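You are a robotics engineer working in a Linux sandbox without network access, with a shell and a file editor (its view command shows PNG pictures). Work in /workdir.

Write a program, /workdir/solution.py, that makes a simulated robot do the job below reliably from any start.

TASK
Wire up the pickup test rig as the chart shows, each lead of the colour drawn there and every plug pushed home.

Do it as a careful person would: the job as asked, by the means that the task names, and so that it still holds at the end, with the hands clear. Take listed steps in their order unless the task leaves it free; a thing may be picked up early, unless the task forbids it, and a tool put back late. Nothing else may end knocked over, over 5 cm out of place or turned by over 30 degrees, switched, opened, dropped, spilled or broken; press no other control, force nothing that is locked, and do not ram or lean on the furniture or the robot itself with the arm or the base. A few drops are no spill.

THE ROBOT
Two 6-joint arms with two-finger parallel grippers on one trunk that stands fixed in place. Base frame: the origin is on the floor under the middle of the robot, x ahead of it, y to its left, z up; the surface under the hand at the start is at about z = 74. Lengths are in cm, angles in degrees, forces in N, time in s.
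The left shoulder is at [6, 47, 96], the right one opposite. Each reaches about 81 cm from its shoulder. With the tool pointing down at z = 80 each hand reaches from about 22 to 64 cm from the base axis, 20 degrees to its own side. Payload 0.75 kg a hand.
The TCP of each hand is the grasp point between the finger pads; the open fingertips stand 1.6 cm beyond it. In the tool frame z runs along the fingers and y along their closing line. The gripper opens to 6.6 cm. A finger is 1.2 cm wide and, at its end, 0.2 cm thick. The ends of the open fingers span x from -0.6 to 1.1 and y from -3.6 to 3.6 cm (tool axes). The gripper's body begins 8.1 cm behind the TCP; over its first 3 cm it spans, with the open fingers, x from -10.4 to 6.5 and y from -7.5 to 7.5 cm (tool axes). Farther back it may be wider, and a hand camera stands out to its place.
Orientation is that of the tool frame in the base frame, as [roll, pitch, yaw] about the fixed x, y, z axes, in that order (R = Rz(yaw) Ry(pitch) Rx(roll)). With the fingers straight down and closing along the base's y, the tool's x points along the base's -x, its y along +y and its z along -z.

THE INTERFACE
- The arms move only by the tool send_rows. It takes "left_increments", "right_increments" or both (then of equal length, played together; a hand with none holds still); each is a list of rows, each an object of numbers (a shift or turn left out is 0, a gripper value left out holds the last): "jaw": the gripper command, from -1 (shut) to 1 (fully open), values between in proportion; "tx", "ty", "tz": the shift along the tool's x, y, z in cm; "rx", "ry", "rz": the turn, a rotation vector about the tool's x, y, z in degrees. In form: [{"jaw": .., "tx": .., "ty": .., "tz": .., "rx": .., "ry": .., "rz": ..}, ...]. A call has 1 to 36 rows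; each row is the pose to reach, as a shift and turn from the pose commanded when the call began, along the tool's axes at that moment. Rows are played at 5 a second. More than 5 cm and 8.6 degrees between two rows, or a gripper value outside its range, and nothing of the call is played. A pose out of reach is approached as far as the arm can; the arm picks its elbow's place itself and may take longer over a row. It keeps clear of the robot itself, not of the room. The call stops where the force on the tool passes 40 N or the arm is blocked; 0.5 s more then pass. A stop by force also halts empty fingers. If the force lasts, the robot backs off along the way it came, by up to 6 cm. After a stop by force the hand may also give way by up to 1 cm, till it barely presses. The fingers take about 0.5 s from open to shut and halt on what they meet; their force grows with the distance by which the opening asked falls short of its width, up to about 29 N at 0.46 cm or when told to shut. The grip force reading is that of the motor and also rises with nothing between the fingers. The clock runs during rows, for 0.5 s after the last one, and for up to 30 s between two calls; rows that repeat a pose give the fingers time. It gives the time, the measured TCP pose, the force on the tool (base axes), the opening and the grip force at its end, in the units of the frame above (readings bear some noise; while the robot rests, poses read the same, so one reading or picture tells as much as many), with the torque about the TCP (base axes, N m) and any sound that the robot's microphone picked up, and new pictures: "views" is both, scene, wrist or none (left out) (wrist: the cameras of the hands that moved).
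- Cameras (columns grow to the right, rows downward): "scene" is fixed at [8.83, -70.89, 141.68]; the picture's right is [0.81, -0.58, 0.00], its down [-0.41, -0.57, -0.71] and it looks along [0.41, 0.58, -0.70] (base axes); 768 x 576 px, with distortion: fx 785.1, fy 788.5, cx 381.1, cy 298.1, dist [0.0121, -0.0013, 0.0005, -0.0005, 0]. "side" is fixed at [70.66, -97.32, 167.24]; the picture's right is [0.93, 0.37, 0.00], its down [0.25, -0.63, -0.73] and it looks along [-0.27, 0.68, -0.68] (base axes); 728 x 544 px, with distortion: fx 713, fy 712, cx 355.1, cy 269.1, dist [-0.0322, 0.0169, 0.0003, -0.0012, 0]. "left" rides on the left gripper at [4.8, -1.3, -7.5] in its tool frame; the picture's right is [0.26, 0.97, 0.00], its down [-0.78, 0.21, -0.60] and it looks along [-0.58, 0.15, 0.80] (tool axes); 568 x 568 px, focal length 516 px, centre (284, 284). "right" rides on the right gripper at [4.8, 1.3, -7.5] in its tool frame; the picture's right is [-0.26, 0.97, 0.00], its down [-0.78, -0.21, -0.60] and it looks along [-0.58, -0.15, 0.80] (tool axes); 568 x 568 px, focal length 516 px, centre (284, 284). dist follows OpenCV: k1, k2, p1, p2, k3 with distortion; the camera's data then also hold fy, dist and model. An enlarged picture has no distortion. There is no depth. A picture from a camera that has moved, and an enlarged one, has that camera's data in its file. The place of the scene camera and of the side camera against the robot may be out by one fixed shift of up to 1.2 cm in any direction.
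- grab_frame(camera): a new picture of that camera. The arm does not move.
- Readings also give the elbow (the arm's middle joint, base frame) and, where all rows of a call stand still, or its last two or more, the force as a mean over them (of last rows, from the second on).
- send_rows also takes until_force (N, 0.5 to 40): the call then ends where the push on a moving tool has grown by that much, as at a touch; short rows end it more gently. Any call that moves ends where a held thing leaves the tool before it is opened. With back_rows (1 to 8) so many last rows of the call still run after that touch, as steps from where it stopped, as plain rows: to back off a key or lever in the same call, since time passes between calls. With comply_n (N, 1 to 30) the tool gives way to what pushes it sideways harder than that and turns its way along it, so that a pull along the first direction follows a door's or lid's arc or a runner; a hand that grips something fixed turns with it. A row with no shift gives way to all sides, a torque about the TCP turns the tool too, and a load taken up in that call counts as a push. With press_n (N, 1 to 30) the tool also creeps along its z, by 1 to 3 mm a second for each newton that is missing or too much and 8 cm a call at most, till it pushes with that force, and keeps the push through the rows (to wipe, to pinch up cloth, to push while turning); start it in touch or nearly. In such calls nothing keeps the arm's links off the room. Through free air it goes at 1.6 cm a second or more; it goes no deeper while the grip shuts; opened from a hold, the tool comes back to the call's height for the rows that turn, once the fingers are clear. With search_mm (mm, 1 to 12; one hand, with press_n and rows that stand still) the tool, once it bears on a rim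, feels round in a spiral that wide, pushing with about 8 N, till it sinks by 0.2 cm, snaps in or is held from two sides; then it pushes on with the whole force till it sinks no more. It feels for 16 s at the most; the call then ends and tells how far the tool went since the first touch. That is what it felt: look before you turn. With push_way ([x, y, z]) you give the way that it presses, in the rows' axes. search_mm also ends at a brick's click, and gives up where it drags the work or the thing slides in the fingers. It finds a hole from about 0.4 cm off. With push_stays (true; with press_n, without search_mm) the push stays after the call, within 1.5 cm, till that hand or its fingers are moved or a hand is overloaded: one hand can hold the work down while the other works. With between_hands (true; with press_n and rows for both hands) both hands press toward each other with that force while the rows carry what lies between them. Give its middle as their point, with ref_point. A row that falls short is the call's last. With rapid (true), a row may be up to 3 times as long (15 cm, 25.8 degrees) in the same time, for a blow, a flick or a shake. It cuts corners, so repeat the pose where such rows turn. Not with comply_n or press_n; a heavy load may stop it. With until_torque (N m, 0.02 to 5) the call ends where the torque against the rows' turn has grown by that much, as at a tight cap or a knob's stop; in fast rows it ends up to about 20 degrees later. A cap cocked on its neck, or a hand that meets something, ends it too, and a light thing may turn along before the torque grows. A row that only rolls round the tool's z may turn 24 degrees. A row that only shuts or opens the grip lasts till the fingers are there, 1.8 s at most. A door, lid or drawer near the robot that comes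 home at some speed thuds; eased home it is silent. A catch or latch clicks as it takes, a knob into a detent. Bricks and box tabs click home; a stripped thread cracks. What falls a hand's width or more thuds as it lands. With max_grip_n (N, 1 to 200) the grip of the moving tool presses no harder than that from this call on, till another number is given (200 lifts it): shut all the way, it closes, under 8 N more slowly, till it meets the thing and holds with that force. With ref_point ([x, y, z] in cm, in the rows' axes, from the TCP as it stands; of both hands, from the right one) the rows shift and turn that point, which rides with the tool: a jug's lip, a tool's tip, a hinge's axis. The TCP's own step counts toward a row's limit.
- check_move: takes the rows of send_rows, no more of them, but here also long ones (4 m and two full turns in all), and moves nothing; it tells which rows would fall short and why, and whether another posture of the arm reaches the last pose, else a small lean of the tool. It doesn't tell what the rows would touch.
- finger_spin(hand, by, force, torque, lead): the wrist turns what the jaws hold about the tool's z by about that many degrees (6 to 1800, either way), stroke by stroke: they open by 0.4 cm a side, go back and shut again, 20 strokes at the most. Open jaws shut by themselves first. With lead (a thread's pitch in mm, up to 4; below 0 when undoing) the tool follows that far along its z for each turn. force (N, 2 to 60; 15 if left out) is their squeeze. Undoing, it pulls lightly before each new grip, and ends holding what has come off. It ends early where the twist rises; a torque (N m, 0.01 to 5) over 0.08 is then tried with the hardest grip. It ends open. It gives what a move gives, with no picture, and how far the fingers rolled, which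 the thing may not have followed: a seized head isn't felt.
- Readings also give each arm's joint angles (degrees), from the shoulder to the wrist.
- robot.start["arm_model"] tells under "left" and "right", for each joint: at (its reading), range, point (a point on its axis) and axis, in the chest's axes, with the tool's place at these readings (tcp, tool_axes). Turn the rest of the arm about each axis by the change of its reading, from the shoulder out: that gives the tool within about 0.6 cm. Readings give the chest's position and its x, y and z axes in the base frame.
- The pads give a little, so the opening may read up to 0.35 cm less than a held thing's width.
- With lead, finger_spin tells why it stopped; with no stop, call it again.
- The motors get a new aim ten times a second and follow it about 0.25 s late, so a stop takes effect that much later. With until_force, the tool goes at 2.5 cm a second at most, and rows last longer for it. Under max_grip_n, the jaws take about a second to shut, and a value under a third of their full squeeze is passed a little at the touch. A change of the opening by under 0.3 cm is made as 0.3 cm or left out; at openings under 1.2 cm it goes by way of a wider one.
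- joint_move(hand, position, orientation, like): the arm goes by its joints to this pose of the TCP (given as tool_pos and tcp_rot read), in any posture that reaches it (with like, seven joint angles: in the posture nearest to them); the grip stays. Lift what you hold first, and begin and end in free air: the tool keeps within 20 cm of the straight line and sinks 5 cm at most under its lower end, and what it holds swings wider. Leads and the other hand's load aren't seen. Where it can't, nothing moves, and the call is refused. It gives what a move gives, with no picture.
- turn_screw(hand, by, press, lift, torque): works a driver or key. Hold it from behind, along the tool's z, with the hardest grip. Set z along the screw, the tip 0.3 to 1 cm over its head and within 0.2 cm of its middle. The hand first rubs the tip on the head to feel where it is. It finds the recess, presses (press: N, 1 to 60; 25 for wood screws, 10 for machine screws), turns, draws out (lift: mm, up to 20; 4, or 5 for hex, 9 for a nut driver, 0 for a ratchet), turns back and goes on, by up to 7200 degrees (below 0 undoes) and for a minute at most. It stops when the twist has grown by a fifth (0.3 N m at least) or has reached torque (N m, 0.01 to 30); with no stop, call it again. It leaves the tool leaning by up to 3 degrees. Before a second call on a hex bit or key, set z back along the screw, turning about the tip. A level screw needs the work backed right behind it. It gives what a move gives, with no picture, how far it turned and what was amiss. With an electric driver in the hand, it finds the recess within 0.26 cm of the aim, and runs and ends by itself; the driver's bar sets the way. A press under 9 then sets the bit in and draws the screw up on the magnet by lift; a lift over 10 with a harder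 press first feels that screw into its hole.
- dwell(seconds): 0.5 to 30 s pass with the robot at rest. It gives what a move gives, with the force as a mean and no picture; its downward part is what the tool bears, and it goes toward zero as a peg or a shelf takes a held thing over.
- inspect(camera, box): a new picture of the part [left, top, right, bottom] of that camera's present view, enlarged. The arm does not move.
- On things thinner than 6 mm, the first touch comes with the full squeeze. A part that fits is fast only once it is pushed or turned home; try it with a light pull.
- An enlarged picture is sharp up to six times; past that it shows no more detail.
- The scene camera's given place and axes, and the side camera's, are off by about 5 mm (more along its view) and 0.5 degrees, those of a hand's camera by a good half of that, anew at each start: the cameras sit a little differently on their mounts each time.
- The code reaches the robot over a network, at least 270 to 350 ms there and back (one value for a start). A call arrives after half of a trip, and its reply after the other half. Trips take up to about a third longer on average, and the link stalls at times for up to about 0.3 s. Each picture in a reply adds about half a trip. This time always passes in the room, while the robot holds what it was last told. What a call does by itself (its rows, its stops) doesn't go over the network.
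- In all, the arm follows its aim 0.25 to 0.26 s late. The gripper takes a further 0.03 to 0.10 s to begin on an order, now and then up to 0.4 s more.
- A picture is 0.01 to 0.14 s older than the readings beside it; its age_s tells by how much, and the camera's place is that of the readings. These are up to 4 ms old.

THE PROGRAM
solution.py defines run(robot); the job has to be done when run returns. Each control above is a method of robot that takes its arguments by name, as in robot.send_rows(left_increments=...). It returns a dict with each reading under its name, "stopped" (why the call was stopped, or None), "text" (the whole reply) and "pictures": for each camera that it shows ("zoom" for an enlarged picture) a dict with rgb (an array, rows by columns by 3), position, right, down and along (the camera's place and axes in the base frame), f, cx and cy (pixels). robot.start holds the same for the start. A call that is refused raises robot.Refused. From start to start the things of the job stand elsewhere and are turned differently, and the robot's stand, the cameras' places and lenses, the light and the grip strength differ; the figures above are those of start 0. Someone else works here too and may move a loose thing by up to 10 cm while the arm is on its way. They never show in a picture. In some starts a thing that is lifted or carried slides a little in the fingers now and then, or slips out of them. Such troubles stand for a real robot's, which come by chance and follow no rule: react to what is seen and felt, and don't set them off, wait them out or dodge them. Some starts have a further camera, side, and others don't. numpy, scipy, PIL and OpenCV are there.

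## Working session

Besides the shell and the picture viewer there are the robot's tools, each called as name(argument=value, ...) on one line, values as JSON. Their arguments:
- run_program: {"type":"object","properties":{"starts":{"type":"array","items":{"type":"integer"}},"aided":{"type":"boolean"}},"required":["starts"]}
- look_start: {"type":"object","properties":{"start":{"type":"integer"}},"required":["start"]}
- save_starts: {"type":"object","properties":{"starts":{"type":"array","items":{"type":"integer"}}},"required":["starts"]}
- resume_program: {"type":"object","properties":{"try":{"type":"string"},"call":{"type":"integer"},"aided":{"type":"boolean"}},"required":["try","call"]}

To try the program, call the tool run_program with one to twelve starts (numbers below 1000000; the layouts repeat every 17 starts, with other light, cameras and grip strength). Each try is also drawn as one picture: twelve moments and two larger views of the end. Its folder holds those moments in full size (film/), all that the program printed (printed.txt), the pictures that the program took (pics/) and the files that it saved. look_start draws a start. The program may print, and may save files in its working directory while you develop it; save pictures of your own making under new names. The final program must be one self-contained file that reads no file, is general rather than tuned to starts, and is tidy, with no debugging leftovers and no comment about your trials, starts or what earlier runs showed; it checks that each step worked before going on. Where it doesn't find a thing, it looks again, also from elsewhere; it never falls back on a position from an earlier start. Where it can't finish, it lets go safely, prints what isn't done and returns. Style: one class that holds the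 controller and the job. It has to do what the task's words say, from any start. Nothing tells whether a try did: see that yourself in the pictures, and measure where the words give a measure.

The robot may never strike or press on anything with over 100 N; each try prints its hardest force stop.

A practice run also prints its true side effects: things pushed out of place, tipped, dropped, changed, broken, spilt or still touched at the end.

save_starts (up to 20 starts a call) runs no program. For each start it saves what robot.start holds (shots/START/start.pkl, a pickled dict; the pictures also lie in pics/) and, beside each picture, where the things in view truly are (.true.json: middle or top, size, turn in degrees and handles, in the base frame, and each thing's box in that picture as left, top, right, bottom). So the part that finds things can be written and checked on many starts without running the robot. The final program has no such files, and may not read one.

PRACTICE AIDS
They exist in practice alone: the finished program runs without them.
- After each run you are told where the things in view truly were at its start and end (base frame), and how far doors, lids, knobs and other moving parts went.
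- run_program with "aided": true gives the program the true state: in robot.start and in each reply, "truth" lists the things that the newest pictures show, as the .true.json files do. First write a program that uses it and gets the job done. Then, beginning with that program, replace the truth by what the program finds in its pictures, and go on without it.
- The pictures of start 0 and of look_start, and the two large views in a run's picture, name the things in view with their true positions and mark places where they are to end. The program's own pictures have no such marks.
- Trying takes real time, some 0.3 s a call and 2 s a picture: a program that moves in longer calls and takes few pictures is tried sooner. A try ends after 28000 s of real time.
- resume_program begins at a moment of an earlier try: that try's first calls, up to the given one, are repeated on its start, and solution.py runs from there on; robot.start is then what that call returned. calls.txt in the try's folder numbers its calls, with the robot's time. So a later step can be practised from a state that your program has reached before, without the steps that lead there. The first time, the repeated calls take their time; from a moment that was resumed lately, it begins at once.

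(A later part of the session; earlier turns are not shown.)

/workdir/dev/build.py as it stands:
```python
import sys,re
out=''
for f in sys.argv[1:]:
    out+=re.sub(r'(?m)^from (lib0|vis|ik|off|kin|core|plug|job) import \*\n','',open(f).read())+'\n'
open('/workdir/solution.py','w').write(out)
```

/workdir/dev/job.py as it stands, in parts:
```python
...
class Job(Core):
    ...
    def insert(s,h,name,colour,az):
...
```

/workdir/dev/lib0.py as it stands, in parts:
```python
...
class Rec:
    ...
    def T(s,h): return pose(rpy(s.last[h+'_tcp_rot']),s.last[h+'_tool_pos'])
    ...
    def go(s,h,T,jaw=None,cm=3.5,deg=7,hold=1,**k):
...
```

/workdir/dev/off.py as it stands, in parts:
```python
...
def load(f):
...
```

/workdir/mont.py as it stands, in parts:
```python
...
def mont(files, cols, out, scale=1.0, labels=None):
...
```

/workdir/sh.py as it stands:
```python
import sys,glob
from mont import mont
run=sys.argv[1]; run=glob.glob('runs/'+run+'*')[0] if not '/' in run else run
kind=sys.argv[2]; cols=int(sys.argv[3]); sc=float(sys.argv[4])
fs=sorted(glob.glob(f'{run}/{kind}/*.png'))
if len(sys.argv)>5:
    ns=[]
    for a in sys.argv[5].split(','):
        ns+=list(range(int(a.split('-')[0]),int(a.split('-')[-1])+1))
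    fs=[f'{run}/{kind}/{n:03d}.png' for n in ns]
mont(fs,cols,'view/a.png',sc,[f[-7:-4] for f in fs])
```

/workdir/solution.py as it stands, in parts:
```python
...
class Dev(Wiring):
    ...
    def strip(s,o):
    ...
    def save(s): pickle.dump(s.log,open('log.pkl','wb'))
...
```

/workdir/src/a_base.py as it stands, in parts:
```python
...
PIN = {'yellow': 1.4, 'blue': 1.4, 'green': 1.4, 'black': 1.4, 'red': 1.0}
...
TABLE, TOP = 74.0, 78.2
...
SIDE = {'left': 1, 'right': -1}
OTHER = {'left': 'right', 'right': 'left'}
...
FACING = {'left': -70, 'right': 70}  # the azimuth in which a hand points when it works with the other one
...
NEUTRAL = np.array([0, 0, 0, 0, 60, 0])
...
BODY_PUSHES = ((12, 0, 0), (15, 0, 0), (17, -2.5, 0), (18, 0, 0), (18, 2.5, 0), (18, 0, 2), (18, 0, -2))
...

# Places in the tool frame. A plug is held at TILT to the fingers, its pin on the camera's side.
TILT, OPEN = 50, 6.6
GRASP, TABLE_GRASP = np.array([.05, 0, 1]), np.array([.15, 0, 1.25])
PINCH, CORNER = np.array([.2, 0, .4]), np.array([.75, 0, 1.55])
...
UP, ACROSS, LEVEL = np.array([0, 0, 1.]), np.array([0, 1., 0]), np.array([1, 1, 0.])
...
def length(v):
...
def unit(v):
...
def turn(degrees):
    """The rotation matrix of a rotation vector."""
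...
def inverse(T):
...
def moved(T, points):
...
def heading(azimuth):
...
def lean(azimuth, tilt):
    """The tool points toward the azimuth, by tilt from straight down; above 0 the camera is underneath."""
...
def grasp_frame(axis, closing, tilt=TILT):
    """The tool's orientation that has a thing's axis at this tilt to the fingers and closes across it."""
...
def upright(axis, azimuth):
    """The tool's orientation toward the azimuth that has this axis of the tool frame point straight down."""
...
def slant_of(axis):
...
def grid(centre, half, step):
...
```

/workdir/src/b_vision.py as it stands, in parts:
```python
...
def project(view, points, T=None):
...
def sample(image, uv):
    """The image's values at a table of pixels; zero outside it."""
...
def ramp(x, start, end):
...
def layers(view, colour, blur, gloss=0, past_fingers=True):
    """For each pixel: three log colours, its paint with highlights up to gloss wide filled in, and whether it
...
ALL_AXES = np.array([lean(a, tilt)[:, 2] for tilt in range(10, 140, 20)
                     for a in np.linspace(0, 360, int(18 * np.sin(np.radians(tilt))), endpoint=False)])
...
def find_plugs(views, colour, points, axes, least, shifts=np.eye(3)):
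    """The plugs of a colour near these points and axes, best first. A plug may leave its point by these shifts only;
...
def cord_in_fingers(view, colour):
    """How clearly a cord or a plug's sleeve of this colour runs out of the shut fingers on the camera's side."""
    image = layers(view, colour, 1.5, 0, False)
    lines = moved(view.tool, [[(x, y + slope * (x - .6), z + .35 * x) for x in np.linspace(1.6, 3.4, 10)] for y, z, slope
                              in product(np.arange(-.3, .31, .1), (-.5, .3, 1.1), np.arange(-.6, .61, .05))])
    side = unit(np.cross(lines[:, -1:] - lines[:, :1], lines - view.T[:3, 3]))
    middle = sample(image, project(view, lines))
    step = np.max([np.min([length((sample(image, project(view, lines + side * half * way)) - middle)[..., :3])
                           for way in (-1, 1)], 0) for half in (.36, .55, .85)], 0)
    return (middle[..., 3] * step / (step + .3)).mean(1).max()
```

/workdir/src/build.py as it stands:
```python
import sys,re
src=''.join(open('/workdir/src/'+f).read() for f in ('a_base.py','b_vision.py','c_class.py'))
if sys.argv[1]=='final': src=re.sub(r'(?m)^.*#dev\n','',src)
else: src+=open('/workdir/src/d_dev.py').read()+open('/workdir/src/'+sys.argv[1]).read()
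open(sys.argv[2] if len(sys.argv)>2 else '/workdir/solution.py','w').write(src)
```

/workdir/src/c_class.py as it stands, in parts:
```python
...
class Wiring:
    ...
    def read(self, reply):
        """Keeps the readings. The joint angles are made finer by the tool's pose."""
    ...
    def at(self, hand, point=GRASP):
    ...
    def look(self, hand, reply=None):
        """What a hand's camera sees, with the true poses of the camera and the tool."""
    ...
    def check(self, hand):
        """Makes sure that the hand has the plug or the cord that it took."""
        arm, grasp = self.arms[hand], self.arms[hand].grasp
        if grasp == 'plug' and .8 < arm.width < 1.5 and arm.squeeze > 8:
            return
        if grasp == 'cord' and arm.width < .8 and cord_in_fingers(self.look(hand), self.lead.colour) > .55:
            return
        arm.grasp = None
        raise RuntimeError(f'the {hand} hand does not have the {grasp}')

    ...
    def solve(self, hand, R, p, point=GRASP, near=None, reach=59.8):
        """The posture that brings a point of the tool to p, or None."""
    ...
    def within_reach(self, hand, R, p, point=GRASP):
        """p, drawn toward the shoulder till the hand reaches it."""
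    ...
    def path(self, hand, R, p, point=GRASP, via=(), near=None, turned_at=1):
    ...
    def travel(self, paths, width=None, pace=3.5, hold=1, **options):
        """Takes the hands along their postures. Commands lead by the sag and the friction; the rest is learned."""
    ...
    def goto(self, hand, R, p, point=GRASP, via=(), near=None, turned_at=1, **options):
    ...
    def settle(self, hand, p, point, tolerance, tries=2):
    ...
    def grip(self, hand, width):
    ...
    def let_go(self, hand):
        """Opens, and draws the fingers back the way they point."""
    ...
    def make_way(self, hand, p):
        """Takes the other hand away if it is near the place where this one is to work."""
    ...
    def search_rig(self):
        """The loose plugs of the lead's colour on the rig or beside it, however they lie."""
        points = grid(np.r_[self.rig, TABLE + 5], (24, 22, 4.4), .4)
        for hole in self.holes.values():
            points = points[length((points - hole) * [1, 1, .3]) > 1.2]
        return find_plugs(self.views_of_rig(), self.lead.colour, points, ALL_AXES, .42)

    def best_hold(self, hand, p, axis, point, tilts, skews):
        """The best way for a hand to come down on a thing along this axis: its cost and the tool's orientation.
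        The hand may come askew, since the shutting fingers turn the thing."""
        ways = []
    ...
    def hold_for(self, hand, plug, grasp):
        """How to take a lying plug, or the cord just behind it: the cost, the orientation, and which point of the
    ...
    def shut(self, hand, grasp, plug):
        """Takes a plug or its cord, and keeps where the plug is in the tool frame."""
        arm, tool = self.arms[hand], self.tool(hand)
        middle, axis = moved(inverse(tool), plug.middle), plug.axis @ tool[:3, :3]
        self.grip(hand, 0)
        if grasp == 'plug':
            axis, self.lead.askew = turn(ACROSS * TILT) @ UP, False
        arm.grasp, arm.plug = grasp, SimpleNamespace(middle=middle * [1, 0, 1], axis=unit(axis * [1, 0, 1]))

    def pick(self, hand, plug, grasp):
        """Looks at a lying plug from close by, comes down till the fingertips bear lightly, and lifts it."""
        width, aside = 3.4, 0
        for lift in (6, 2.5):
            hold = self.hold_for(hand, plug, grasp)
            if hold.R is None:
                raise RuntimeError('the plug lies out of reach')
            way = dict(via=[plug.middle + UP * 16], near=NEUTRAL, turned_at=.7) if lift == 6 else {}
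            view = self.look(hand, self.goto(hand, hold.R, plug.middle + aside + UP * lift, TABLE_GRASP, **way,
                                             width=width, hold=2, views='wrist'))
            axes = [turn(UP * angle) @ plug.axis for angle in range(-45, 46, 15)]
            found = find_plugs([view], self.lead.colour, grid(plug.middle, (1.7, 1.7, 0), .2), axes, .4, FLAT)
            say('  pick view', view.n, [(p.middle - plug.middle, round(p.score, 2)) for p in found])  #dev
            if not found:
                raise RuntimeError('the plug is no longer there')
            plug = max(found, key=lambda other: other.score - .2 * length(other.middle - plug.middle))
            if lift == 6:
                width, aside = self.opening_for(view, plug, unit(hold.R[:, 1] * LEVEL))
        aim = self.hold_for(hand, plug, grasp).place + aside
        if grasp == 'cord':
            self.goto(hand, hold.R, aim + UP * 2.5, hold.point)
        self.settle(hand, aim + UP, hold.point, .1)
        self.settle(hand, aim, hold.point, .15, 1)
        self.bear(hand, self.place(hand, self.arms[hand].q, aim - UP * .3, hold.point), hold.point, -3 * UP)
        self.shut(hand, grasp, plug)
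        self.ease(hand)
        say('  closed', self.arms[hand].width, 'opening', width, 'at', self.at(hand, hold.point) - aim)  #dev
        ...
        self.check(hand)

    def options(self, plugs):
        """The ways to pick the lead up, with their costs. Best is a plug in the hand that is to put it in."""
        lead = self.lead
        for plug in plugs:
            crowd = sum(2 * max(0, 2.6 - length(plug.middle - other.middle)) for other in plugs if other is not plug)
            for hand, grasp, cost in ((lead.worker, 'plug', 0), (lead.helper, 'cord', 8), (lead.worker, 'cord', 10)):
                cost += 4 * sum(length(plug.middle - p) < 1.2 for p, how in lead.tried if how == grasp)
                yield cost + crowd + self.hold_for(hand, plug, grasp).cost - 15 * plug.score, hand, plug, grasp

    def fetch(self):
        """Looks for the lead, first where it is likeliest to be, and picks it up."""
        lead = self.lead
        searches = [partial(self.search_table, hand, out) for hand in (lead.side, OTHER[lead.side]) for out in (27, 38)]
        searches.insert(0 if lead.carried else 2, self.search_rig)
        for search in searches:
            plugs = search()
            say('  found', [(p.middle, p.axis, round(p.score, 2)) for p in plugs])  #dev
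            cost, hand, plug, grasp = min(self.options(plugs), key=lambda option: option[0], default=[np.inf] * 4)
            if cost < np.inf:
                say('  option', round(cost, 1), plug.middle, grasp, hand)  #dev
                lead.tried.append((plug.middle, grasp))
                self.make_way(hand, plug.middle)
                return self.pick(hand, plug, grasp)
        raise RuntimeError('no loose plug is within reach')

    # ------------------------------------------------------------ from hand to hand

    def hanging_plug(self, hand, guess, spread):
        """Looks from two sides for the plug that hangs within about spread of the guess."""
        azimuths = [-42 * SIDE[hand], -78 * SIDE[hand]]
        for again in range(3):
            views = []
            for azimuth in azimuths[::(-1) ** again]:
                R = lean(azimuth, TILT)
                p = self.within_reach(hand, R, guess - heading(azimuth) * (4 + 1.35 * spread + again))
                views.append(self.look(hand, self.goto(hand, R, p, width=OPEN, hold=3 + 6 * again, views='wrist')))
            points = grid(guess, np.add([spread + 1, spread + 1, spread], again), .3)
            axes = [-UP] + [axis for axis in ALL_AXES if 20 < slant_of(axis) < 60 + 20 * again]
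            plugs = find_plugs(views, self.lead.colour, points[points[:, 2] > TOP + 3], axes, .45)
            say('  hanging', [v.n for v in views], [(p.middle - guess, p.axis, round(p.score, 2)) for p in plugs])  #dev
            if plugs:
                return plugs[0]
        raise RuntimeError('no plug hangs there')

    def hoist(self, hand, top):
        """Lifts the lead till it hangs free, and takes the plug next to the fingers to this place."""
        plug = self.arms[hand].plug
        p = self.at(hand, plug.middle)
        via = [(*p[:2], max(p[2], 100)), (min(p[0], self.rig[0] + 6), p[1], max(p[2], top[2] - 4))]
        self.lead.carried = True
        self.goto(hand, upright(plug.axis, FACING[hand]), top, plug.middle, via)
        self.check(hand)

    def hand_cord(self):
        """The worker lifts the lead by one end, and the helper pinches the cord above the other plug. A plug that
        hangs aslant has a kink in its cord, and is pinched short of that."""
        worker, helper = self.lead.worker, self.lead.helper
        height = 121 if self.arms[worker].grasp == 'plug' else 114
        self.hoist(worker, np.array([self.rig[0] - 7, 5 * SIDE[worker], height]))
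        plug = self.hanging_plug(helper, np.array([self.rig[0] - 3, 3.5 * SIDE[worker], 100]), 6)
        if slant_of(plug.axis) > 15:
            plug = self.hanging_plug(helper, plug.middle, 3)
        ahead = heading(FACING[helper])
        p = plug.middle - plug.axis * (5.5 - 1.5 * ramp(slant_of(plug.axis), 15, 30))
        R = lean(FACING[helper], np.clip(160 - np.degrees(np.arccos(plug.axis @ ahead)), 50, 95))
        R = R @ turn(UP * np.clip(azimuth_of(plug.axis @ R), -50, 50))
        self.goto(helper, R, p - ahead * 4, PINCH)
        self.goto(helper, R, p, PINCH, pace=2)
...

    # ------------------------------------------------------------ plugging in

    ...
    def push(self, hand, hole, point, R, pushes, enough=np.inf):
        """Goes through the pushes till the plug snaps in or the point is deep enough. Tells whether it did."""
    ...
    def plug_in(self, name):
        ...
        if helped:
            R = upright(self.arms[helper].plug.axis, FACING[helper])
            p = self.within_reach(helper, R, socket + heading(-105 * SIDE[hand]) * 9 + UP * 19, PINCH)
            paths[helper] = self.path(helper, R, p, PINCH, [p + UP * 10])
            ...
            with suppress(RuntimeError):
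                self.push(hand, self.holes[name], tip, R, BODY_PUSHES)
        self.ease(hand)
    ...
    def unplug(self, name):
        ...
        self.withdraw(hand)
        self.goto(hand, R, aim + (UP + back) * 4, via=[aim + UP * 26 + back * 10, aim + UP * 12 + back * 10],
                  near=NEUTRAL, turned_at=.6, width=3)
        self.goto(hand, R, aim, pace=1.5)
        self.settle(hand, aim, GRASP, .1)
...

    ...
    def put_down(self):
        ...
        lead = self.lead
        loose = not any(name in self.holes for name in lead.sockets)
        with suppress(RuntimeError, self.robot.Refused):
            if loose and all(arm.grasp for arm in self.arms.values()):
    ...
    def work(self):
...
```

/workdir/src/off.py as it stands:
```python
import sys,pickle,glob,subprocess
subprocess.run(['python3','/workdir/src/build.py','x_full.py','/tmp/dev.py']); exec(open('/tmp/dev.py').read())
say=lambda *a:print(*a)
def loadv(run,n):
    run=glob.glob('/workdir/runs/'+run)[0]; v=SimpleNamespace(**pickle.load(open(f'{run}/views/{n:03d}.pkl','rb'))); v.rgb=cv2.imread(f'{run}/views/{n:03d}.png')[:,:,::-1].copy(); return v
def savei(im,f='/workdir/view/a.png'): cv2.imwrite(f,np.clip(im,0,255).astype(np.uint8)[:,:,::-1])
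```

```bash
cd /workdir && python3 ins2.py 029 032 | tail -28; python3 ins.py 032 | awk 'length>170' | cut -c1-700
```

```text
032_start27 volume out       az  25 n 22 sl2 snap0 w1.22 along 0.10 shallow 0.01 t50 sc0.73 q5=-31 q3=116
032_start0 tone out         az -94 n 15 sl1 snap1 w1.08 along 0.25 shallow 0.03 t52 sc0.75 q5=34 q3=102
032_start19 middle pickup    az  64 n 15 sl1 snap1 w1.1 along 0.15 shallow-0.11 t50 sc0.71 q5=35 q3=49
029_start19 selector middle  az  58 n 12 sl1 snap1 w1.22 along 0.44 shallow-0.32 t50 sc0.69 q5=15 q3=88
029_start19 neck pickup      az -58 n 11 sl1 snap1 w1.12 along 0.08 shallow-0.08 t52 sc0.7 q5=33 q3=67
032_start0 volume out       az  78 n 10 sl6 snap0 w1.24 along 0.26 shallow 0.07 t49 sc0.68 q5=32 q3=140
032_start0 volume in        az  78 n 10 sl1 snap1 w1.21 along-0.40 shallow 0.05 t49 sc0.7 q5=39 q3=145
032_start22 middle pickup    az -56 n 10 sl3 snap1 w1.08 along 0.53 shallow 0.04 t51 sc0.71 q5=27 q3=48
032_start22 bridge pickup    az  62 n  8 sl0 snap1 w1.21 along 0.21 shallow-0.00 t43 sc0.5 q5=37 q3=67
032_start19 battery          az -68 n  6 sl0 snap1 w1.08 along 0.44 shallow 0.02 t51 sc0.62 q5=36 q3=95
029_start19 middle pickup    az  63 n  5 sl0 snap1 w1.08 along 0.03 shallow 0.00 t49 sc0.67 q5=35 q3=48
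029_start27 volume in        az  82 n  4 sl0 snap1 w1.22 along 0.20 shallow 0.02 t50 sc0.7 q5=34 q3=122
032_start0 tone in          az  87 n  4 sl0 snap1 w1.08 along 0.53 shallow 0.10 t51 sc0.66 q5=36 q3=128
032_start0 tone in          az  52 n  4 sl0 snap1 w1.09 along 0.53 shallow 0.07 t51 sc0.7 q5=-25 q3=137
032_start22 amp power        az -76 n  4 sl0 snap1 w1.21 along 0.04 shallow-0.00 t46 sc0.63 q5=29 q3=117
029_start19 tone out         az -82 n  3 sl0 snap1 w1.08 along 0.34 shallow-0.03 t51 sc0.7 q5=35 q3=97
029_start19 amp power        az -79 n  3 sl0 snap1 w1.23 along 0.18 shallow-0.10 t46 sc0.66 q5=36 q3=113
029_start27 selector neck    az -79 n  3 sl0 snap1 w1.09 along 0.48 shallow 0.34 t50 sc0.65 q5=35 q3=99
029_start27 tone out         az -24 n  3 sl0 snap1 w1.09 along 0.26 shallow 0.12 t51 sc0.74 q5=-35 q3=119
029_start27 battery          az -67 n  3 sl0 snap1 w1.09 along 0.37 shallow 0.03 t51 sc0.67 q5=32 q3=116
029_start27 amp power        az -70 n  3 sl0 snap1 w1.22 along 0.23 shallow-0.06 t50 sc0.71 q5=-34 q3=136
032_start0 middle pickup    az -74 n  3 sl0 snap1 w1.09 along 0.35 shallow 0.09 t51 sc0.7 q5=33 q3=58
0 1.1 41 3.097560975609756 2
1.1 1.15 10 3.8 2
1.15 1.2 4 2.0 0
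1.2 2 32 3.78125 5
87
  0 tonout az -94 v94 t52 q3=102 dz0.1 c1.0 H(0.0,-0.1) T0.13 5:.03(.1) T0.31 6:.71(.0) 12:.73(.0) 15:.76(.0) 17:.89(.1) 18:.92(.0) 18:.95(-.1) 18:1.05(-.1) 18:1.10(-.1) SL0.43 5:3.77(.1) 10:3.76(.0) 15:3.74(-.0) 18:3.72(.0) 21:3.67(-.0) 21:3.62(-.0) 21:3.46(.0) 21:3.37(.1) *
  0 volout az  78 v125 t49 q3=140 dz-0.1 c1.5 H(0.1,-0.0) T0.10 5:.04(.0) T0.27 6:.30(-.1) 9:.46(-.1) 9:.64(-.1) 12:1.10(-.2) 15:1.74(-.2) 17:1.81(-.1) 18:1.83(-.3) 18:1.85(-.4) 18:1.85(-.3) 18:1.85(-.3) SL0.0 SL0.0 SL1.18 SL0.0 SL0.0 SL0.0 *
  0  tonin az  87 -3:.00(.0) -6:.09(.0) -9:.13(.0) -12:.22(.0) -15:.33(.0) -18:1.07(.2) -20:3.43(1.4) FAIL no plug hangs there FAIL no plug hangs there FAIL no plug hangs there FAIL the plug is no long FAIL the right hand does FAIL the plug lies out o FAIL the left hand does  FAIL the plug is no long FAIL the left hand does  FAIL the plug is no long
  0  volin az  78 v236 t49 q3=145 dz-0.1 c1.3 H(0.2,-0.0) T0.30 6:.35(.0) 9:.37(.0) 9:.72(-.0) 12:.82(-.2) 15:.86(-.2) 17:1.06(-.1) 18:1.17(-.2) 18:1.18(-.3) 18:1.17(-.2) 18:1.16(-.2) SL0.54 5:3.51(.0) * 10:3.33(-.0) 12:3.32(.0)
 19 midpic az  64 v32 t50 q3=49 dz-0.0 c1.1 H(0.2,-0.1) T0.19 5:.27(-.1) 6:.70(-.1) 12:.78(-.1) 15:.78(-.1) 17:.79(-.0) 18:.80(-.2) 18:.81(-.3) 18:.84(-.2) 18:.85(-.2) SL0.55 5:3.67(-.1) 10:3.64(-.1) 15:3.63(-.2) 18:3.59(-.3) 21:3.54(-.3) 21:3.51(-.4) 21:3.49(-.3) 21:3.28(-.3) *
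 22 midpic az -56 v28 t51 q3=48 dz0.0 c1.1 H(-0.0,-0.1) T0.11 5:.62(-.2) 6:.83(-.0) 12:.86(-.1) 15:.88(-.1) 17:.89(-.1) 18:.90(-.2) 18:.90(-.3) 18:1.03(-.2) 18:1.03(-.2) SL0.25 SL1.05 SL0.56 5:3.45(-.0) 10:3.39(-.2) 15:3.26(-.2) * 18:2.84(-.2) 12:2.83(-.1)
 22 bripic az  62 v83 t43 q3=67 dz0.3 c1.2 H(0.6,-0.2) T-0.01 T-0.02 T0.30 6:.35(-.0) 9:.42(-.0) 9:.68(-.0) 12:.70(-.2) 15:.70(-.2) 17:.83(-.1) 18:.88(-.2) 18:.91(-.4) * 18:1.35(-.4) 12:1.37(-.3)
 27 volout az  25 v124 t50 q3=116 dz0.1 c1.1 H(0.2,-0.1) T0.37 6:.69(-.0) 12:.98(.0) 15:1.14(.0) 17:1.17(.1) 18:1.20(-.0) 18:1.17(-.0) 18:1.20(-.0) 18:1.17(.0) SL0.54 5:3.56(.1) 10:3.55(.2) 15:3.49(.2) 18:3.48(.1) 21:3.44(.0) 21:3.41(.1) 21:3.40(.1) 21:3.41(.1) SL0.58 5:3.43(.1) 10:3.42(.1) 15:3.37(.1) 18:3.33(.1) 21:3.30(.0) 21:3.29(-.0) 21:3.28(.0) 21:3.27(-.0) *
```

```bash
cd /workdir && grep -n -A32 "approach volume out" runs/032_start0/say.txt | head -60 | cut -c1-220; python3 sh.py runs/032_start0 views 4 0.6 125-132
```

```text
205:  approach volume out 77.68 49.86
206-  in hand 125 [0.2 -0.04 1.22] was [0.05 0. 1.09] tilt 48.71 50.0 0.68
207-  dry 126 [-0.11 -0.04 -0.15] hole [0.03 0.08 0.06] 1.48 q [35.21 15.11 139.68 111.7 32.2 -148.49] bias [-0.29 -0.14 0.08 -0.34 0.08 0.18]
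208-  ref 127 stroke err [0.08 -0.16 -0.08] hole [0.14 0.1 -0.02]
209-  try [0. 0.] got [0.17 0.12 -0.1 ]
210-   press 5.0 tilt 47.42 [0.02 -0.04 -0.04] F [-3.65 2.17 10.2 ] 1.24
211-  try [0. 0.] got [-0.08 0. -0.27]
212-   press 6.0 tilt 47.11 [-0.11 -0.04 -0.3 ] F [-4.17 0.83 8.6 ] 1.24
213-   press 9.0 tilt 47.11 [-0.07 -0. -0.46] F [-2.9 1.1 10.7] 1.24
214-   press 9.0 tilt 50.11 [-0.07 -0.03 -0.64] F [0.63 -0.07 10.8 ] 1.24
215-   press 12.0 tilt 47.11 [-0.25 0.03 -1.1 ] F [-0.9 0.83 10.6 ] 1.21
216-   press 15.0 tilt 47.11 [-0.21 0.17 -1.74] F [-2.75 2.27 13. ] 1.1
217-   press 17.0 tilt 49.61 [-0.05 0.16 -1.81] F [-2.82 3.99 24.1 ] 1.08
218-   press 18.0 tilt 47.11 [-0.29 0.13 -1.83] F [-13.98 8.2 31.8 ] 1.08
219-   press 18.0 tilt 44.61 [-0.39 0.13 -1.85] F [-11.42 6.82 29.9 ] 1.08
220-   press 17.94 tilt 47.11 [-0.29 0.12 -1.85] F [-11.96 4.14 31.4 ] 1.08
221-   press 18.05 tilt 47.11 [-0.3 0.11 -1.85] F [-13.63 9.4 31.6 ] 1.08
222-  sleeve 3.55 0.0 128
223-  sleeve 3.0 0.0 129
224-  sleeve 2.45 1.18 130
225-  sleeve 3.55 0.0 131
226-  sleeve 3.0 0.0 132
227-  sleeve 2.45 0.0 133
228-FAIL the plug does not snap into volume out call 441 [3.01, 0.0]
229-  shot 5
230- step black ['tone in', 'volume out'] ['volume out'] None None call 450 t 1132.3
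231:  approach volume out 77.68 49.86
232-   press -3.0 tilt 50.0 [0.06 -0.37 0.51] F [2.78 -1.95 -5.3 ] 1.19
233-   press -6.0 tilt 50.0 [0.33 -0.4 1.32] F [3.35 -1.72 -4.5 ] 1.19
234-   press -9.0 tilt 50.0 [0.49 -0.47 2.54] F [2.42 -2.64 -4.2 ] 1.19
235- step black ['tone in'] [] plug None call 459 t 1155.8
236:  approach volume out 77.68 49.86
237-  in hand 136 [0.17 -0.04 1.02] was [0.22 -0. 1.07] tilt 32.68 50.0 0.44
238-FAIL the plug has turned in the fingers call 463 [3.01, 1.18]
239-  shot 6
240- step black ['tone in'] [] plug None call 464 t 1163.2
241- step black ['tone in'] [] None None call 468 t 1177.4
242-  approach tone in 87.42 49.37
243-   press -3.0 tilt 50.0 [0.02 -0. 0. ] F [2.81 -1.64 -4. ] 1.1
244-   press -6.0 tilt 50.0 [0.01 -0.02 0.09] F [4. -1.89 -10.6 ] 1.09
245-   press -9.0 tilt 50.0 [0.01 -0.01 0.13] F [1.99 -1.61 -11.9 ] 1.09
246-   press -12.0 tilt 50.0 [0.02 -0.01 0.22] F [-0.56 -2.58 -13.5 ] 1.09
247-   press -15.0 tilt 50.0 [0.01 -0.03 0.33] F [-1.22 -0.98 -15.2 ] 1.09
248-   TEXT ['heard: pop']
249-   press -18.0 tilt 50.0 [0.22 -0.05 1.07] F [-6.52 0.31 -8.8 ] 1.09
250-   press -20.0 tilt 50.0 [1.45 -0.23 3.43] F [3.75 -2.15 -5. ] 1.09
251- step black [] [] plug None call 482 t 1213.3
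252-  hanging [137, 138] []
253-  hanging [139, 140] []
254-  hanging [141, 142] []
255-FAIL no plug hangs there call 489 [6.6, 1.08]
256-  shot 7
257- step black [] [] plug None call 494 t 1256.6
258-  hanging [143, 144] []
259-  hanging [145, 146] []
260-  hanging [147, 148] []
261-FAIL no plug hangs there call 501 [6.6, 1.08]
262-  shot 8
263- step black [] [] plug None call 506 t 1297.2
264-  hanging [149, 150] []
```

View /workdir/view/a.png

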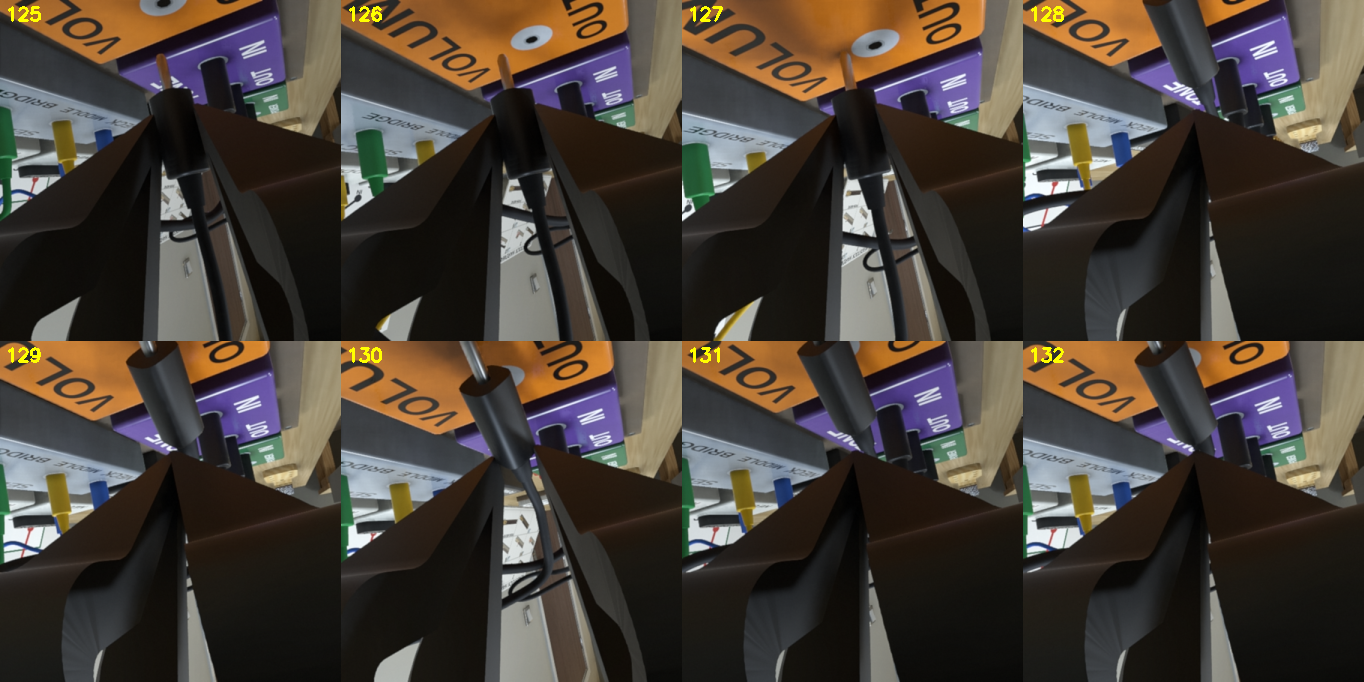

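```bash
cd /workdir/src && cp c_class.py old/c_class_v32.py && cp b_vision.py old/b_vision_v32.py && cp a_base.py old/a_base_v32.py && python3 - <<'E'
import re
s=open('c_class.py').read()
def rep(a,b,n=1):
    global s
    assert s.count(a)==n,(a,s.count(a))
    s=s.replace(a,b)
# rig search
rep("""        points = grid(np.r_[self.rig, TABLE + 5], (24, 22, 4.4), .4)
        for hole in self.holes.values():
            points = points[length((points - hole) * [1, 1, .3]) > 1.2]
""","""        points = grid(np.r_[self.rig, TABLE + 5], (24, 22, 4.4), .4)
        points = points[points[:, 0] > 22]
        if self.lead.colour == 'black':
            x, y = (points[:, :2] - self.rig).T
            points = points[(abs(x - 13.5) > 1.8) | (abs(y) > 15.5)]  # the pickups' bars are black too
        for hole in self.holes.values():
            points = points[length((points - hole) * [1, 1, .3]) > 1.2]
""")
rep("""        self.grip(hand, 0)
        if grasp == 'plug':
            axis, self.lead.askew = turn(ACROSS * TILT) @ UP, False
        arm.grasp, arm.plug = grasp, SimpleNamespace(middle=middle * [1, 0, 1], axis=unit(axis * [1, 0, 1]))
""","""        self.grip(hand, 0)
        if grasp == 'plug':
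            middle, axis, self.lead.askew = middle * [1, 0, 1], turn(ACROSS * TILT) @ UP, False
        arm.grasp, arm.plug = grasp, SimpleNamespace(middle=middle, axis=axis)
""")
rep("""            view = self.look(hand, self.goto(hand, hold.R, plug.middle + aside + UP * lift, TABLE_GRASP, **way,
                                             width=width, hold=2, views='wrist'))
""","""            p = self.within_reach(hand, hold.R, plug.middle + aside + UP * lift, TABLE_GRASP)
            view = self.look(hand, self.goto(hand, hold.R, p, TABLE_GRASP, **way, width=width, hold=2, views='wrist'))
""")
a=s.index("    def options(self, plugs):"); b=s.index("    # ------------------------------------------------------------ from hand to hand")
s=s[:a]+'''    def options(self, plugs):
        """The ways to pick the lead up, with their costs. Best is a plug in the hand that is to put it in."""
        lead = self.lead
        for plug in plugs:
            crowd = sum(2 * max(0, 2.6 - length(plug.middle - other.middle)) for other in plugs if other is not plug)
            for hand, grasp, cost in ((lead.worker, 'plug', 0), (lead.helper, 'cord', 8), (lead.worker, 'cord', 10)):
                tries = sum(length(plug.middle - p) < 1.2 for p, how in lead.tried if how == grasp)
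                cost += 4 * tries + crowd + self.hold_for(hand, plug, grasp).cost - 15 * plug.score
                if cost < np.inf:
                    yield SimpleNamespace(cost=cost, tries=tries, hand=hand, plug=plug, grasp=grasp)

    def fetch(self):
        """Looks for the lead, first where it is likeliest to be, and picks it up."""
        lead, options = self.lead, []
        searches = [partial(self.search_table, hand, out) for hand in (lead.side, OTHER[lead.side]) for out in (27, 38)]
        searches.insert(0 if lead.carried else 2, self.search_rig)
        for search in searches:
            plugs = search()
            say('  found', [(p.middle, p.axis, round(p.score, 2)) for p in plugs])  #dev
            options += self.options(plugs)
            if any(not option.tries for option in options):
                break
        if not options:
            raise RuntimeError('no loose plug is within reach')
        best = min(options, key=lambda option: option.cost)
        say('  option', round(best.cost, 1), best.plug.middle, best.grasp, best.hand)  #dev
        lead.tried.append((best.plug.middle, best.grasp))
        self.make_way(best.hand, best.plug.middle)
        self.pick(best.hand, best.plug, best.grasp)

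'''+s[b:]
a=s.index("    def hanging_plug(self"); b=s.index("    # ------------------------------------------------------------ plugging in")
s=s[:a]+'''    def hanging_plug(self, hand, guess, spread):
        """Looks from two sides for the plug that hangs within about spread of the guess, or else higher up."""
        azimuths = [-42 * SIDE[hand], -78 * SIDE[hand]]
        for again in range(3):
            views, aim = [], guess + UP * 2 * again
            for azimuth in azimuths[::(-1) ** again]:
                R = lean(azimuth, TILT)
                p = self.within_reach(hand, R, aim - heading(azimuth) * (4 + 1.35 * spread + 2 * again))
                views.append(self.look(hand, self.goto(hand, R, p, width=OPEN, hold=3 + 6 * again, views='wrist')))
            points = grid(aim, np.add([spread + 1, spread + 1, spread], again * np.array([1, 1, 2.5])), .3)
            axes = [-UP] + [axis for axis in ALL_AXES if 20 < slant_of(axis) < 60 + 20 * again]
            plugs = find_plugs(views, self.lead.colour, points[points[:, 2] > TOP + 3], axes, .45)
            say('  hanging', [v.n for v in views], [(p.middle - guess, p.axis, round(p.score, 2)) for p in plugs])  #dev
            if plugs:
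                return plugs[0]
        raise RuntimeError('no plug hangs there')

    def carrying(self, hand):
        """The orientation in which a hand carries its end of the lead."""
        return lean(FACING[hand], TILT if self.arms[hand].grasp == 'plug' else CORD_TILT)

    def hoist(self, hand, top):
        """Lifts the lead till it hangs free, and takes the plug next to the fingers to this place."""
        plug = self.arms[hand].plug
        p = self.at(hand, plug.middle)
        via = [(*p[:2], max(p[2], 100)), (min(p[0], self.rig[0] + 6), p[1], max(p[2], top[2] - 4))]
        self.lead.carried = True
        self.goto(hand, self.carrying(hand), top, plug.middle, via)
        self.check(hand)

    def pinch_way(self, hand, p, point, axis):
        """The azimuth to come from to pinch a cord at p. A plug that hangs aslant is to point to one side."""
        azimuths = FACING[hand] + np.arange(-50, 91, 10) * SIDE[hand]
        for azimuth in sorted(azimuths, key=lambda a: max(abs(axis @ heading(a)), .2) + abs(a - FACING[hand]) / 300):
            qs = [self.solve(hand, lean(azimuth, CORD_TILT), p - heading(azimuth) * back, point) for back in (0, 7)]
            if all(q is not None for q in qs):
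                return azimuth
        return FACING[hand]

    def hand_cord(self):
        """The worker lifts the lead by one end, and the helper pinches the cord above the other plug. A plug that
        hangs aslant has a kink in its cord, and is pinched above that."""
        worker, helper = self.lead.worker, self.lead.helper
        height = 121 if self.arms[worker].grasp == 'plug' else 114
        self.hoist(worker, np.array([self.rig[0] - 7, 5 * SIDE[worker], height]))
        plug = self.hanging_plug(helper, np.array([self.rig[0] - 3, 3.5 * SIDE[worker], 100]), 6)
        if slant_of(plug.axis) > 15:
            plug = self.hanging_plug(helper, plug.middle, 3)
        kink = ramp(slant_of(plug.axis), 15, 45)
        p, point = plug.middle - plug.axis * 4.3 + UP * (1.2 + 1.8 * kink), PINCH - UP * .7 * kink
        azimuth = self.pinch_way(helper, p, point, plug.axis)
        R, ahead = lean(azimuth, CORD_TILT), heading(azimuth)
        say('  pinch', p, 'kink', kink, 'azimuth', azimuth)  #dev
        self.goto(helper, R, p - ahead * (4 + 3 * kink), point)
        self.goto(helper, R, p, point, pace=2)
        self.settle(helper, p, point, .3)
        self.shut(helper, 'cord', plug)
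        back = -heading(FACING[helper])
        self.goto(helper, self.carrying(helper), p + back * 7 + UP * 8, PINCH, [p + back * 6], hold=2)
        self.check(helper)

    def take_from_helper(self):
        """The worker takes the plug that hangs below the helper's fingers, and the helper lets go."""
        worker, helper, arm = self.lead.worker, self.lead.helper, self.arms[self.lead.helper]
        done = [self.holes[name] for name in self.lead.sockets if name in self.holes]
        place = done[0] + (-7, 0, 13) if done else np.array([self.rig[0] - 7, 0, 112])
        if not done:
            self.make_way(helper, place)
            self.hoist(helper, place)
        for _ in range(2):
            R = upright(arm.plug.axis, FACING[helper])
            p = self.within_reach(helper, R, place, arm.plug.middle)
            self.goto(helper, R, p, arm.plug.middle)
            self.check(helper)
            plug = self.hanging_plug(worker, p, 3)
            if slant_of(plug.axis) < 18:
                break
            tool = self.tool(helper)
            arm.plug = SimpleNamespace(middle=moved(inverse(tool), plug.middle), axis=plug.axis @ tool[:3, :3])
        R, aim = grasp_frame(plug.axis, heading(FACING[worker] + 90)), plug.middle - plug.axis * .1
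        self.goto(worker, R, aim - heading(FACING[worker]) * 3.5, width=3.6)
        self.goto(worker, R, aim, pace=1.5)
        self.settle(worker, aim, GRASP, .15)
        self.shut(worker, 'plug', plug)
        self.check(worker)
        self.let_go(helper)

    def let_down(self):
        """The worker lets go of its end of the lead, about where that will hang from the helper."""
        paths = {}
        for hand, z, rise in ((self.lead.helper, 113, 6), (self.lead.worker, 99, 1)):
            plug = self.arms[hand].plug
            p = np.array([self.rig[0] - 7, 6 * SIDE[hand], z])
            via = [self.at(hand, plug.middle) + (0, 5 * SIDE[hand], rise)]
            paths[hand] = self.path(hand, self.carrying(hand), p, plug.middle, via)
        self.travel(paths, pace=2.5)
        self.let_go(self.lead.worker)

'''+s[b:]
rep("""            R = upright(self.arms[helper].plug.axis, FACING[helper])
            p = self.within_reach(helper, R, socket""","""            R = self.carrying(helper)
            p = self.within_reach(helper, R, socket""")
rep("self.push(hand, self.holes[name], tip, R, BODY_PUSHES)","self.push(hand, self.holes[name], tip, R, BODY_PUSHES, PIN[self.lead.colour] + .15)")
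rep("""        self.goto(hand, R, aim + (UP + back) * 4, via=[aim + UP * 26 + back * 10, aim + UP * 12 + back * 10],
                  near=NEUTRAL, turned_at=.6, width=3)
""","""        self.goto(hand, R, aim + (UP + back) * 3, via=[aim + UP * 26 + back * 3], near=NEUTRAL, turned_at=.6, width=3)
""")
rep("""        loose = not any(name in self.holes for name in lead.sockets)
""","""        loose, lead.carried = not any(name in self.holes for name in lead.sockets), False
""")
open('c_class.py','w').write(s)
s=open('a_base.py').read()
rep("""# Places in the tool frame. A plug is held at TILT to the fingers, its pin on the camera's side.
TILT, OPEN = 50, 6.6""","""# Places in the tool frame. A plug is held at TILT to the fingers, its pin on the camera's side; a cord at CORD_TILT.
TILT, CORD_TILT, OPEN = 50, 70, 6.6""")
open('a_base.py','w').write(s)
E
grep -n "cord" ../runs/032_start*/say.txt | grep -v step | head; ls ../runs/032_start0/views | wc -l
cat > t6.py <<'E'
exec(open('/workdir/src/off.py').read())
def cif(view, colour, x0,x1):
    image = layers(view, colour, 1.5, 0, False)
    lines = moved(view.tool, [[(x, y + slope * (x - .6), z + .35 * x) for x in np.linspace(x0, x1, 10)] for y, z, slope
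                              in product(np.arange(-.3, .31, .1), (-.5, .3, 1.1), np.arange(-.6, .61, .05))])
    side = unit(np.cross(lines[:, -1:] - lines[:, :1], lines - view.T[:3, 3]))
    middle = sample(image, project(view, lines))
    step = np.max([np.min([length((sample(image, project(view, lines + side * half * way)) - middle)[..., :3])
                           for way in (-1, 1)], 0) for half in (.36, .55, .85)], 0)
    return (middle[..., 3] * step / (step + .3)).mean(1).max()
res=[]
for d in sorted(glob.glob('/workdir/runs/03[2]_start*')+glob.glob('/workdir/runs/029_start*')):
    for f in sorted(glob.glob(d+'/views/*.pkl')):
        v=pickle.load(open(f,'rb'))
        if v['width']<.8 and v['wood'] is not None:
            v=loadv(d.split('/')[-1],v['n'])
            sc=[(cif(v,c,1.6,3.4),cif(v,c,1.4,2.8)) for c in PIN]; res.append((d[-11:],v.n,sc))
A=np.array([r[2] for r in res])
for k in (0,1):
    S=np.sort(A[:,:,k],1); print(k,'best',np.sort(S[:,-1])[:30].round(2),'second',np.sort(S[:,-2])[::-1][:20].round(2))
for r in res:
    S=np.array(r[2]); 
    if S.max(0).min()<.65: print(r[0],r[1],S.T.round(2).tolist())
E
python3 t6.py
```

```text
../runs/032_start0/say.txt:272:  option 7.6 [54.47 7.2 79.39] cord left
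../runs/032_start0/say.txt:299:  option 2.3 [54.57 -5.9 79.28] cord left
../runs/032_start0/say.txt:305:  option 9.6 [53.52 5.05 80.79] cord left
../runs/032_start0/say.txt:312:  option 8.0 [55.04 2.59 78.91] cord left
../runs/032_start0/say.txt:318:  option 6.0 [54.57 5.04 79.36] cord left
../runs/032_start0/say.txt:417:FAIL the left hand does not have the cord call 877 [0.0, 1.1]
../runs/032_start0/say.txt:423:FAIL the left hand does not have the cord call 894 [0.0, 1.1]
../runs/032_start19/say.txt:22:  option -1.3 [53.03 24.78 74.6 ] cord left
630
0 best [0.09 0.09 0.42 0.43 0.5  0.55 0.58 0.76 0.79 0.79 0.8  0.81 0.81 0.81 0.82 0.82 0.82 0.83 0.83 0.83 0.83 0.83 0.83 0.83 0.83 0.83 0.83 0.83 0.83 0.84] second [0.85 0.84 0.84 0.84 0.84 0.83 0.83 0.83 0.83 0.83 0.82 0.82 0.82 0.8  0.79 0.79 0.79 0.78 0.76 0.75]
1 best [0.03 0.04 0.52 0.53 0.67 0.72 0.77 0.79 0.79 0.8  0.81 0.82 0.82 0.82 0.82 0.82 0.82 0.82 0.83 0.83 0.83 0.83 0.83 0.83 0.83 0.83 0.83 0.83 0.84 0.84] second [0.85 0.85 0.85 0.85 0.85 0.84 0.84 0.83 0.83 0.83 0.83 0.83 0.82 0.82 0.82 0.82 0.82 0.81 0.81 0.81]
029_start19 244 [[0.41999998688697815, 0.0, 0.09000000357627869, 0.029999999329447746, 0.0], [0.5199999809265137, 0.0, 0.10000000149011612, 0.07999999821186066, 0.0]]
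029_start19 259 [[0.4300000071525574, 0.0, 0.11999999731779099, 0.07999999821186066, 0.0], [0.5299999713897705, 0.0, 0.14000000059604645, 0.07000000029802322, 0.0]]
029_start19 267 [[0.5799999833106995, 0.0, 0.09000000357627869, 0.09000000357627869, 0.0], [0.7900000214576721, 0.0, 0.12999999523162842, 0.15000000596046448, 0.0]]
/032_start0 281 [[0.0, 0.0, 0.0, 0.09000000357627869, 0.0], [0.0, 0.0, 0.0, 0.03999999910593033, 0.0]]
/032_start0 288 [[0.0, 0.0, 0.0, 0.09000000357627869, 0.0], [0.0, 0.0, 0.0, 0.029999999329447746, 0.0]]
032_start27 127 [[0.14000000059604645, 0.0, 0.09000000357627869, 0.550000011920929, 0.09000000357627869], [0.12999999523162842, 0.0, 0.09000000357627869, 0.7200000286102295, 0.03999999910593033]]
032_start27 128 [[0.11999999731779099, 0.0, 0.09000000357627869, 0.5, 0.10999999940395355], [0.15000000596046448, 0.0, 0.09000000357627869, 0.6700000166893005, 0.07000000029802322]]
```

```bash
cd /workdir && grep -c "pinch_way\|carrying" src/c_class.py; grep -n "CORD_TILT" src/a_base.py; python3 - <<'E'
from mont import mont
fs=[f'runs/029_start19/views/{n}.png' for n in (244,259,267)]+[f'runs/032_start0/views/{n}.png' for n in (281,288)]+['runs/032_start27/views/128.png']
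mont(fs,3,'view/a.png',0.7,[f[-22:-4] for f in fs])
E
```

```text
7
65:# Places in the tool frame. A plug is held at TILT to the fingers, its pin on the camera's side; a cord at CORD_TILT.
66:TILT, CORD_TILT, OPEN = 50, 70, 6.6
```

View /workdir/view/a.png

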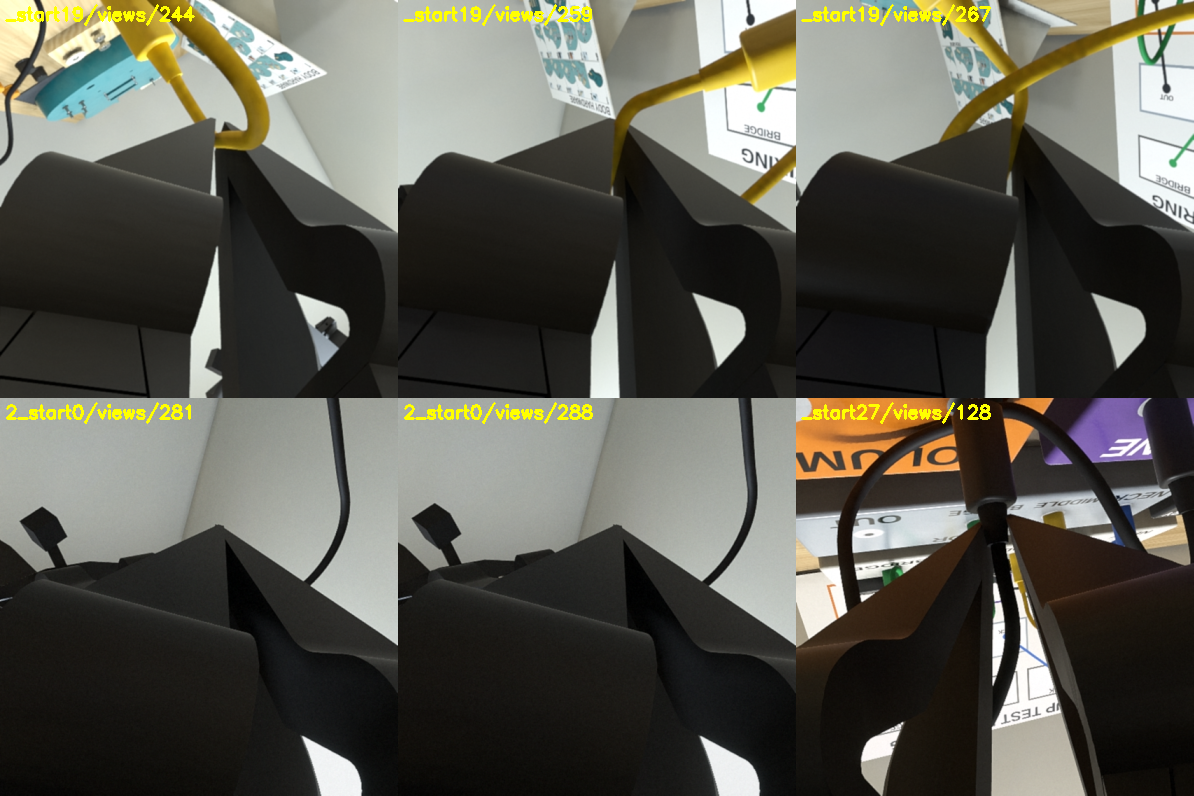

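```bash
cd /workdir/src && sed -i 's/for x in np.linspace(1.6, 3.4, 10)\]/for x in np.linspace(1.4, 2.8, 10)]/' b_vision.py && sed -i 's/self.lead.colour) > .55:/self.lead.colour) > .45:/' c_class.py && cat > x_sab.py <<'E'
import inspect, random
class Sab(Dev):
    KINDS='ABCDEF'; SHARE=.4
    def wire(s,*a):
        s.armed=s.rng.choice(s.KINDS) if s.rng.random()<s.SHARE else None
        return Dev.wire(s,*a)
    def play(s,commands,width=None,hold=1,**options):
        n=len(next(iter(commands.values()))); victim=None
        if getattr(s,'armed',None) and n>3:
            st=[f.function for f in inspect.stack(0)[1:6]]; L=s.lead; taken=any(x in s.holes for x in L.sockets); k=s.armed
            if k=='A' and 'hoist' in st: victim=next(iter(commands))
            if k in 'BC' and st[:2]==['travel','plug_in'] and not taken: victim=L.worker if k=='B' else L.helper
            if k=='D' and st[:3]==['travel','goto','take_from_helper'] and taken and L.helper in commands: victim=L.helper
            if k=='E' and st[:2]==['travel','plug_in'] and taken: victim=L.worker
            if k=='F' and st[:3]==['travel','shift','pick']: victim=next(iter(commands))
        if victim and s.arms[victim].grasp:
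            k=max(1,int(s.rng.uniform(.2,.95)*n)); say('SABOTAGE',s.armed,victim,k,n,'call',s.calls); s.armed=None
            Dev.play(s,{h:p[:k] for h,p in commands.items()},width,0)
            s.grip(victim,3.5); s.grip(victim,3.5); s.grip(victim,0)
            if s.arms[victim].grasp=='plug' or s.rng.random()<.5: raise RuntimeError('let go on purpose')
            commands={h:p[k:] for h,p in commands.items()}
        return Dev.play(s,commands,width,hold,**options)
def run(robot):
    s=Sab(robot); s.rng=random.Random(int(sum(robot.start['left_tool_pos'])*100)+SEED)
    try: s.work(); say('home',len(s.home),s.reading['time'])
    finally: s.save()
SEED=1
E
python3 build.py x_sab.py && python3 -c "
import ast;ast.parse(open('/workdir/solution.py').read())" && cat > ../summ.py <<'E'
import sys,glob,re
for d in sorted(glob.glob('/workdir/runs/'+sys.argv[1]+('_start*' if '_' not in sys.argv[1] else '')),key=lambda d:int(d.split('start')[1])):
    out=d.split('start')[1]+':'
    for l in open(d+'/say.txt'):
        if l.startswith('=='): out+=' |'+re.search(r"colour='(\w+)'",l).group(1)[:3]
        elif l.startswith('SABOTAGE'): out+=' SAB'+l.split()[1]
        elif l.startswith('FAIL') and 'on purpose' not in l: out+=' ['+re.sub(r'^the ','',l[5:].split(' call')[0])[:34]+' @'+re.search(r'call (\d+) \[',l).group(1)+']'
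        elif 'sleeve' in l: out+=' sl'
        elif 'NO ENTRY' in l or 'SHALLOW' in l: out+=' '+l.strip()
        elif l.startswith('  pinch') and float(re.search(r'kink ([\d.]+)',l).group(1))>0: out+=' k'+re.search(r'kink ([\d.]+)',l).group(1)[:3]
        elif l.startswith(('home','check')): out+=' '+l.strip()
    print(out)
E
```

```text
(no output)
```

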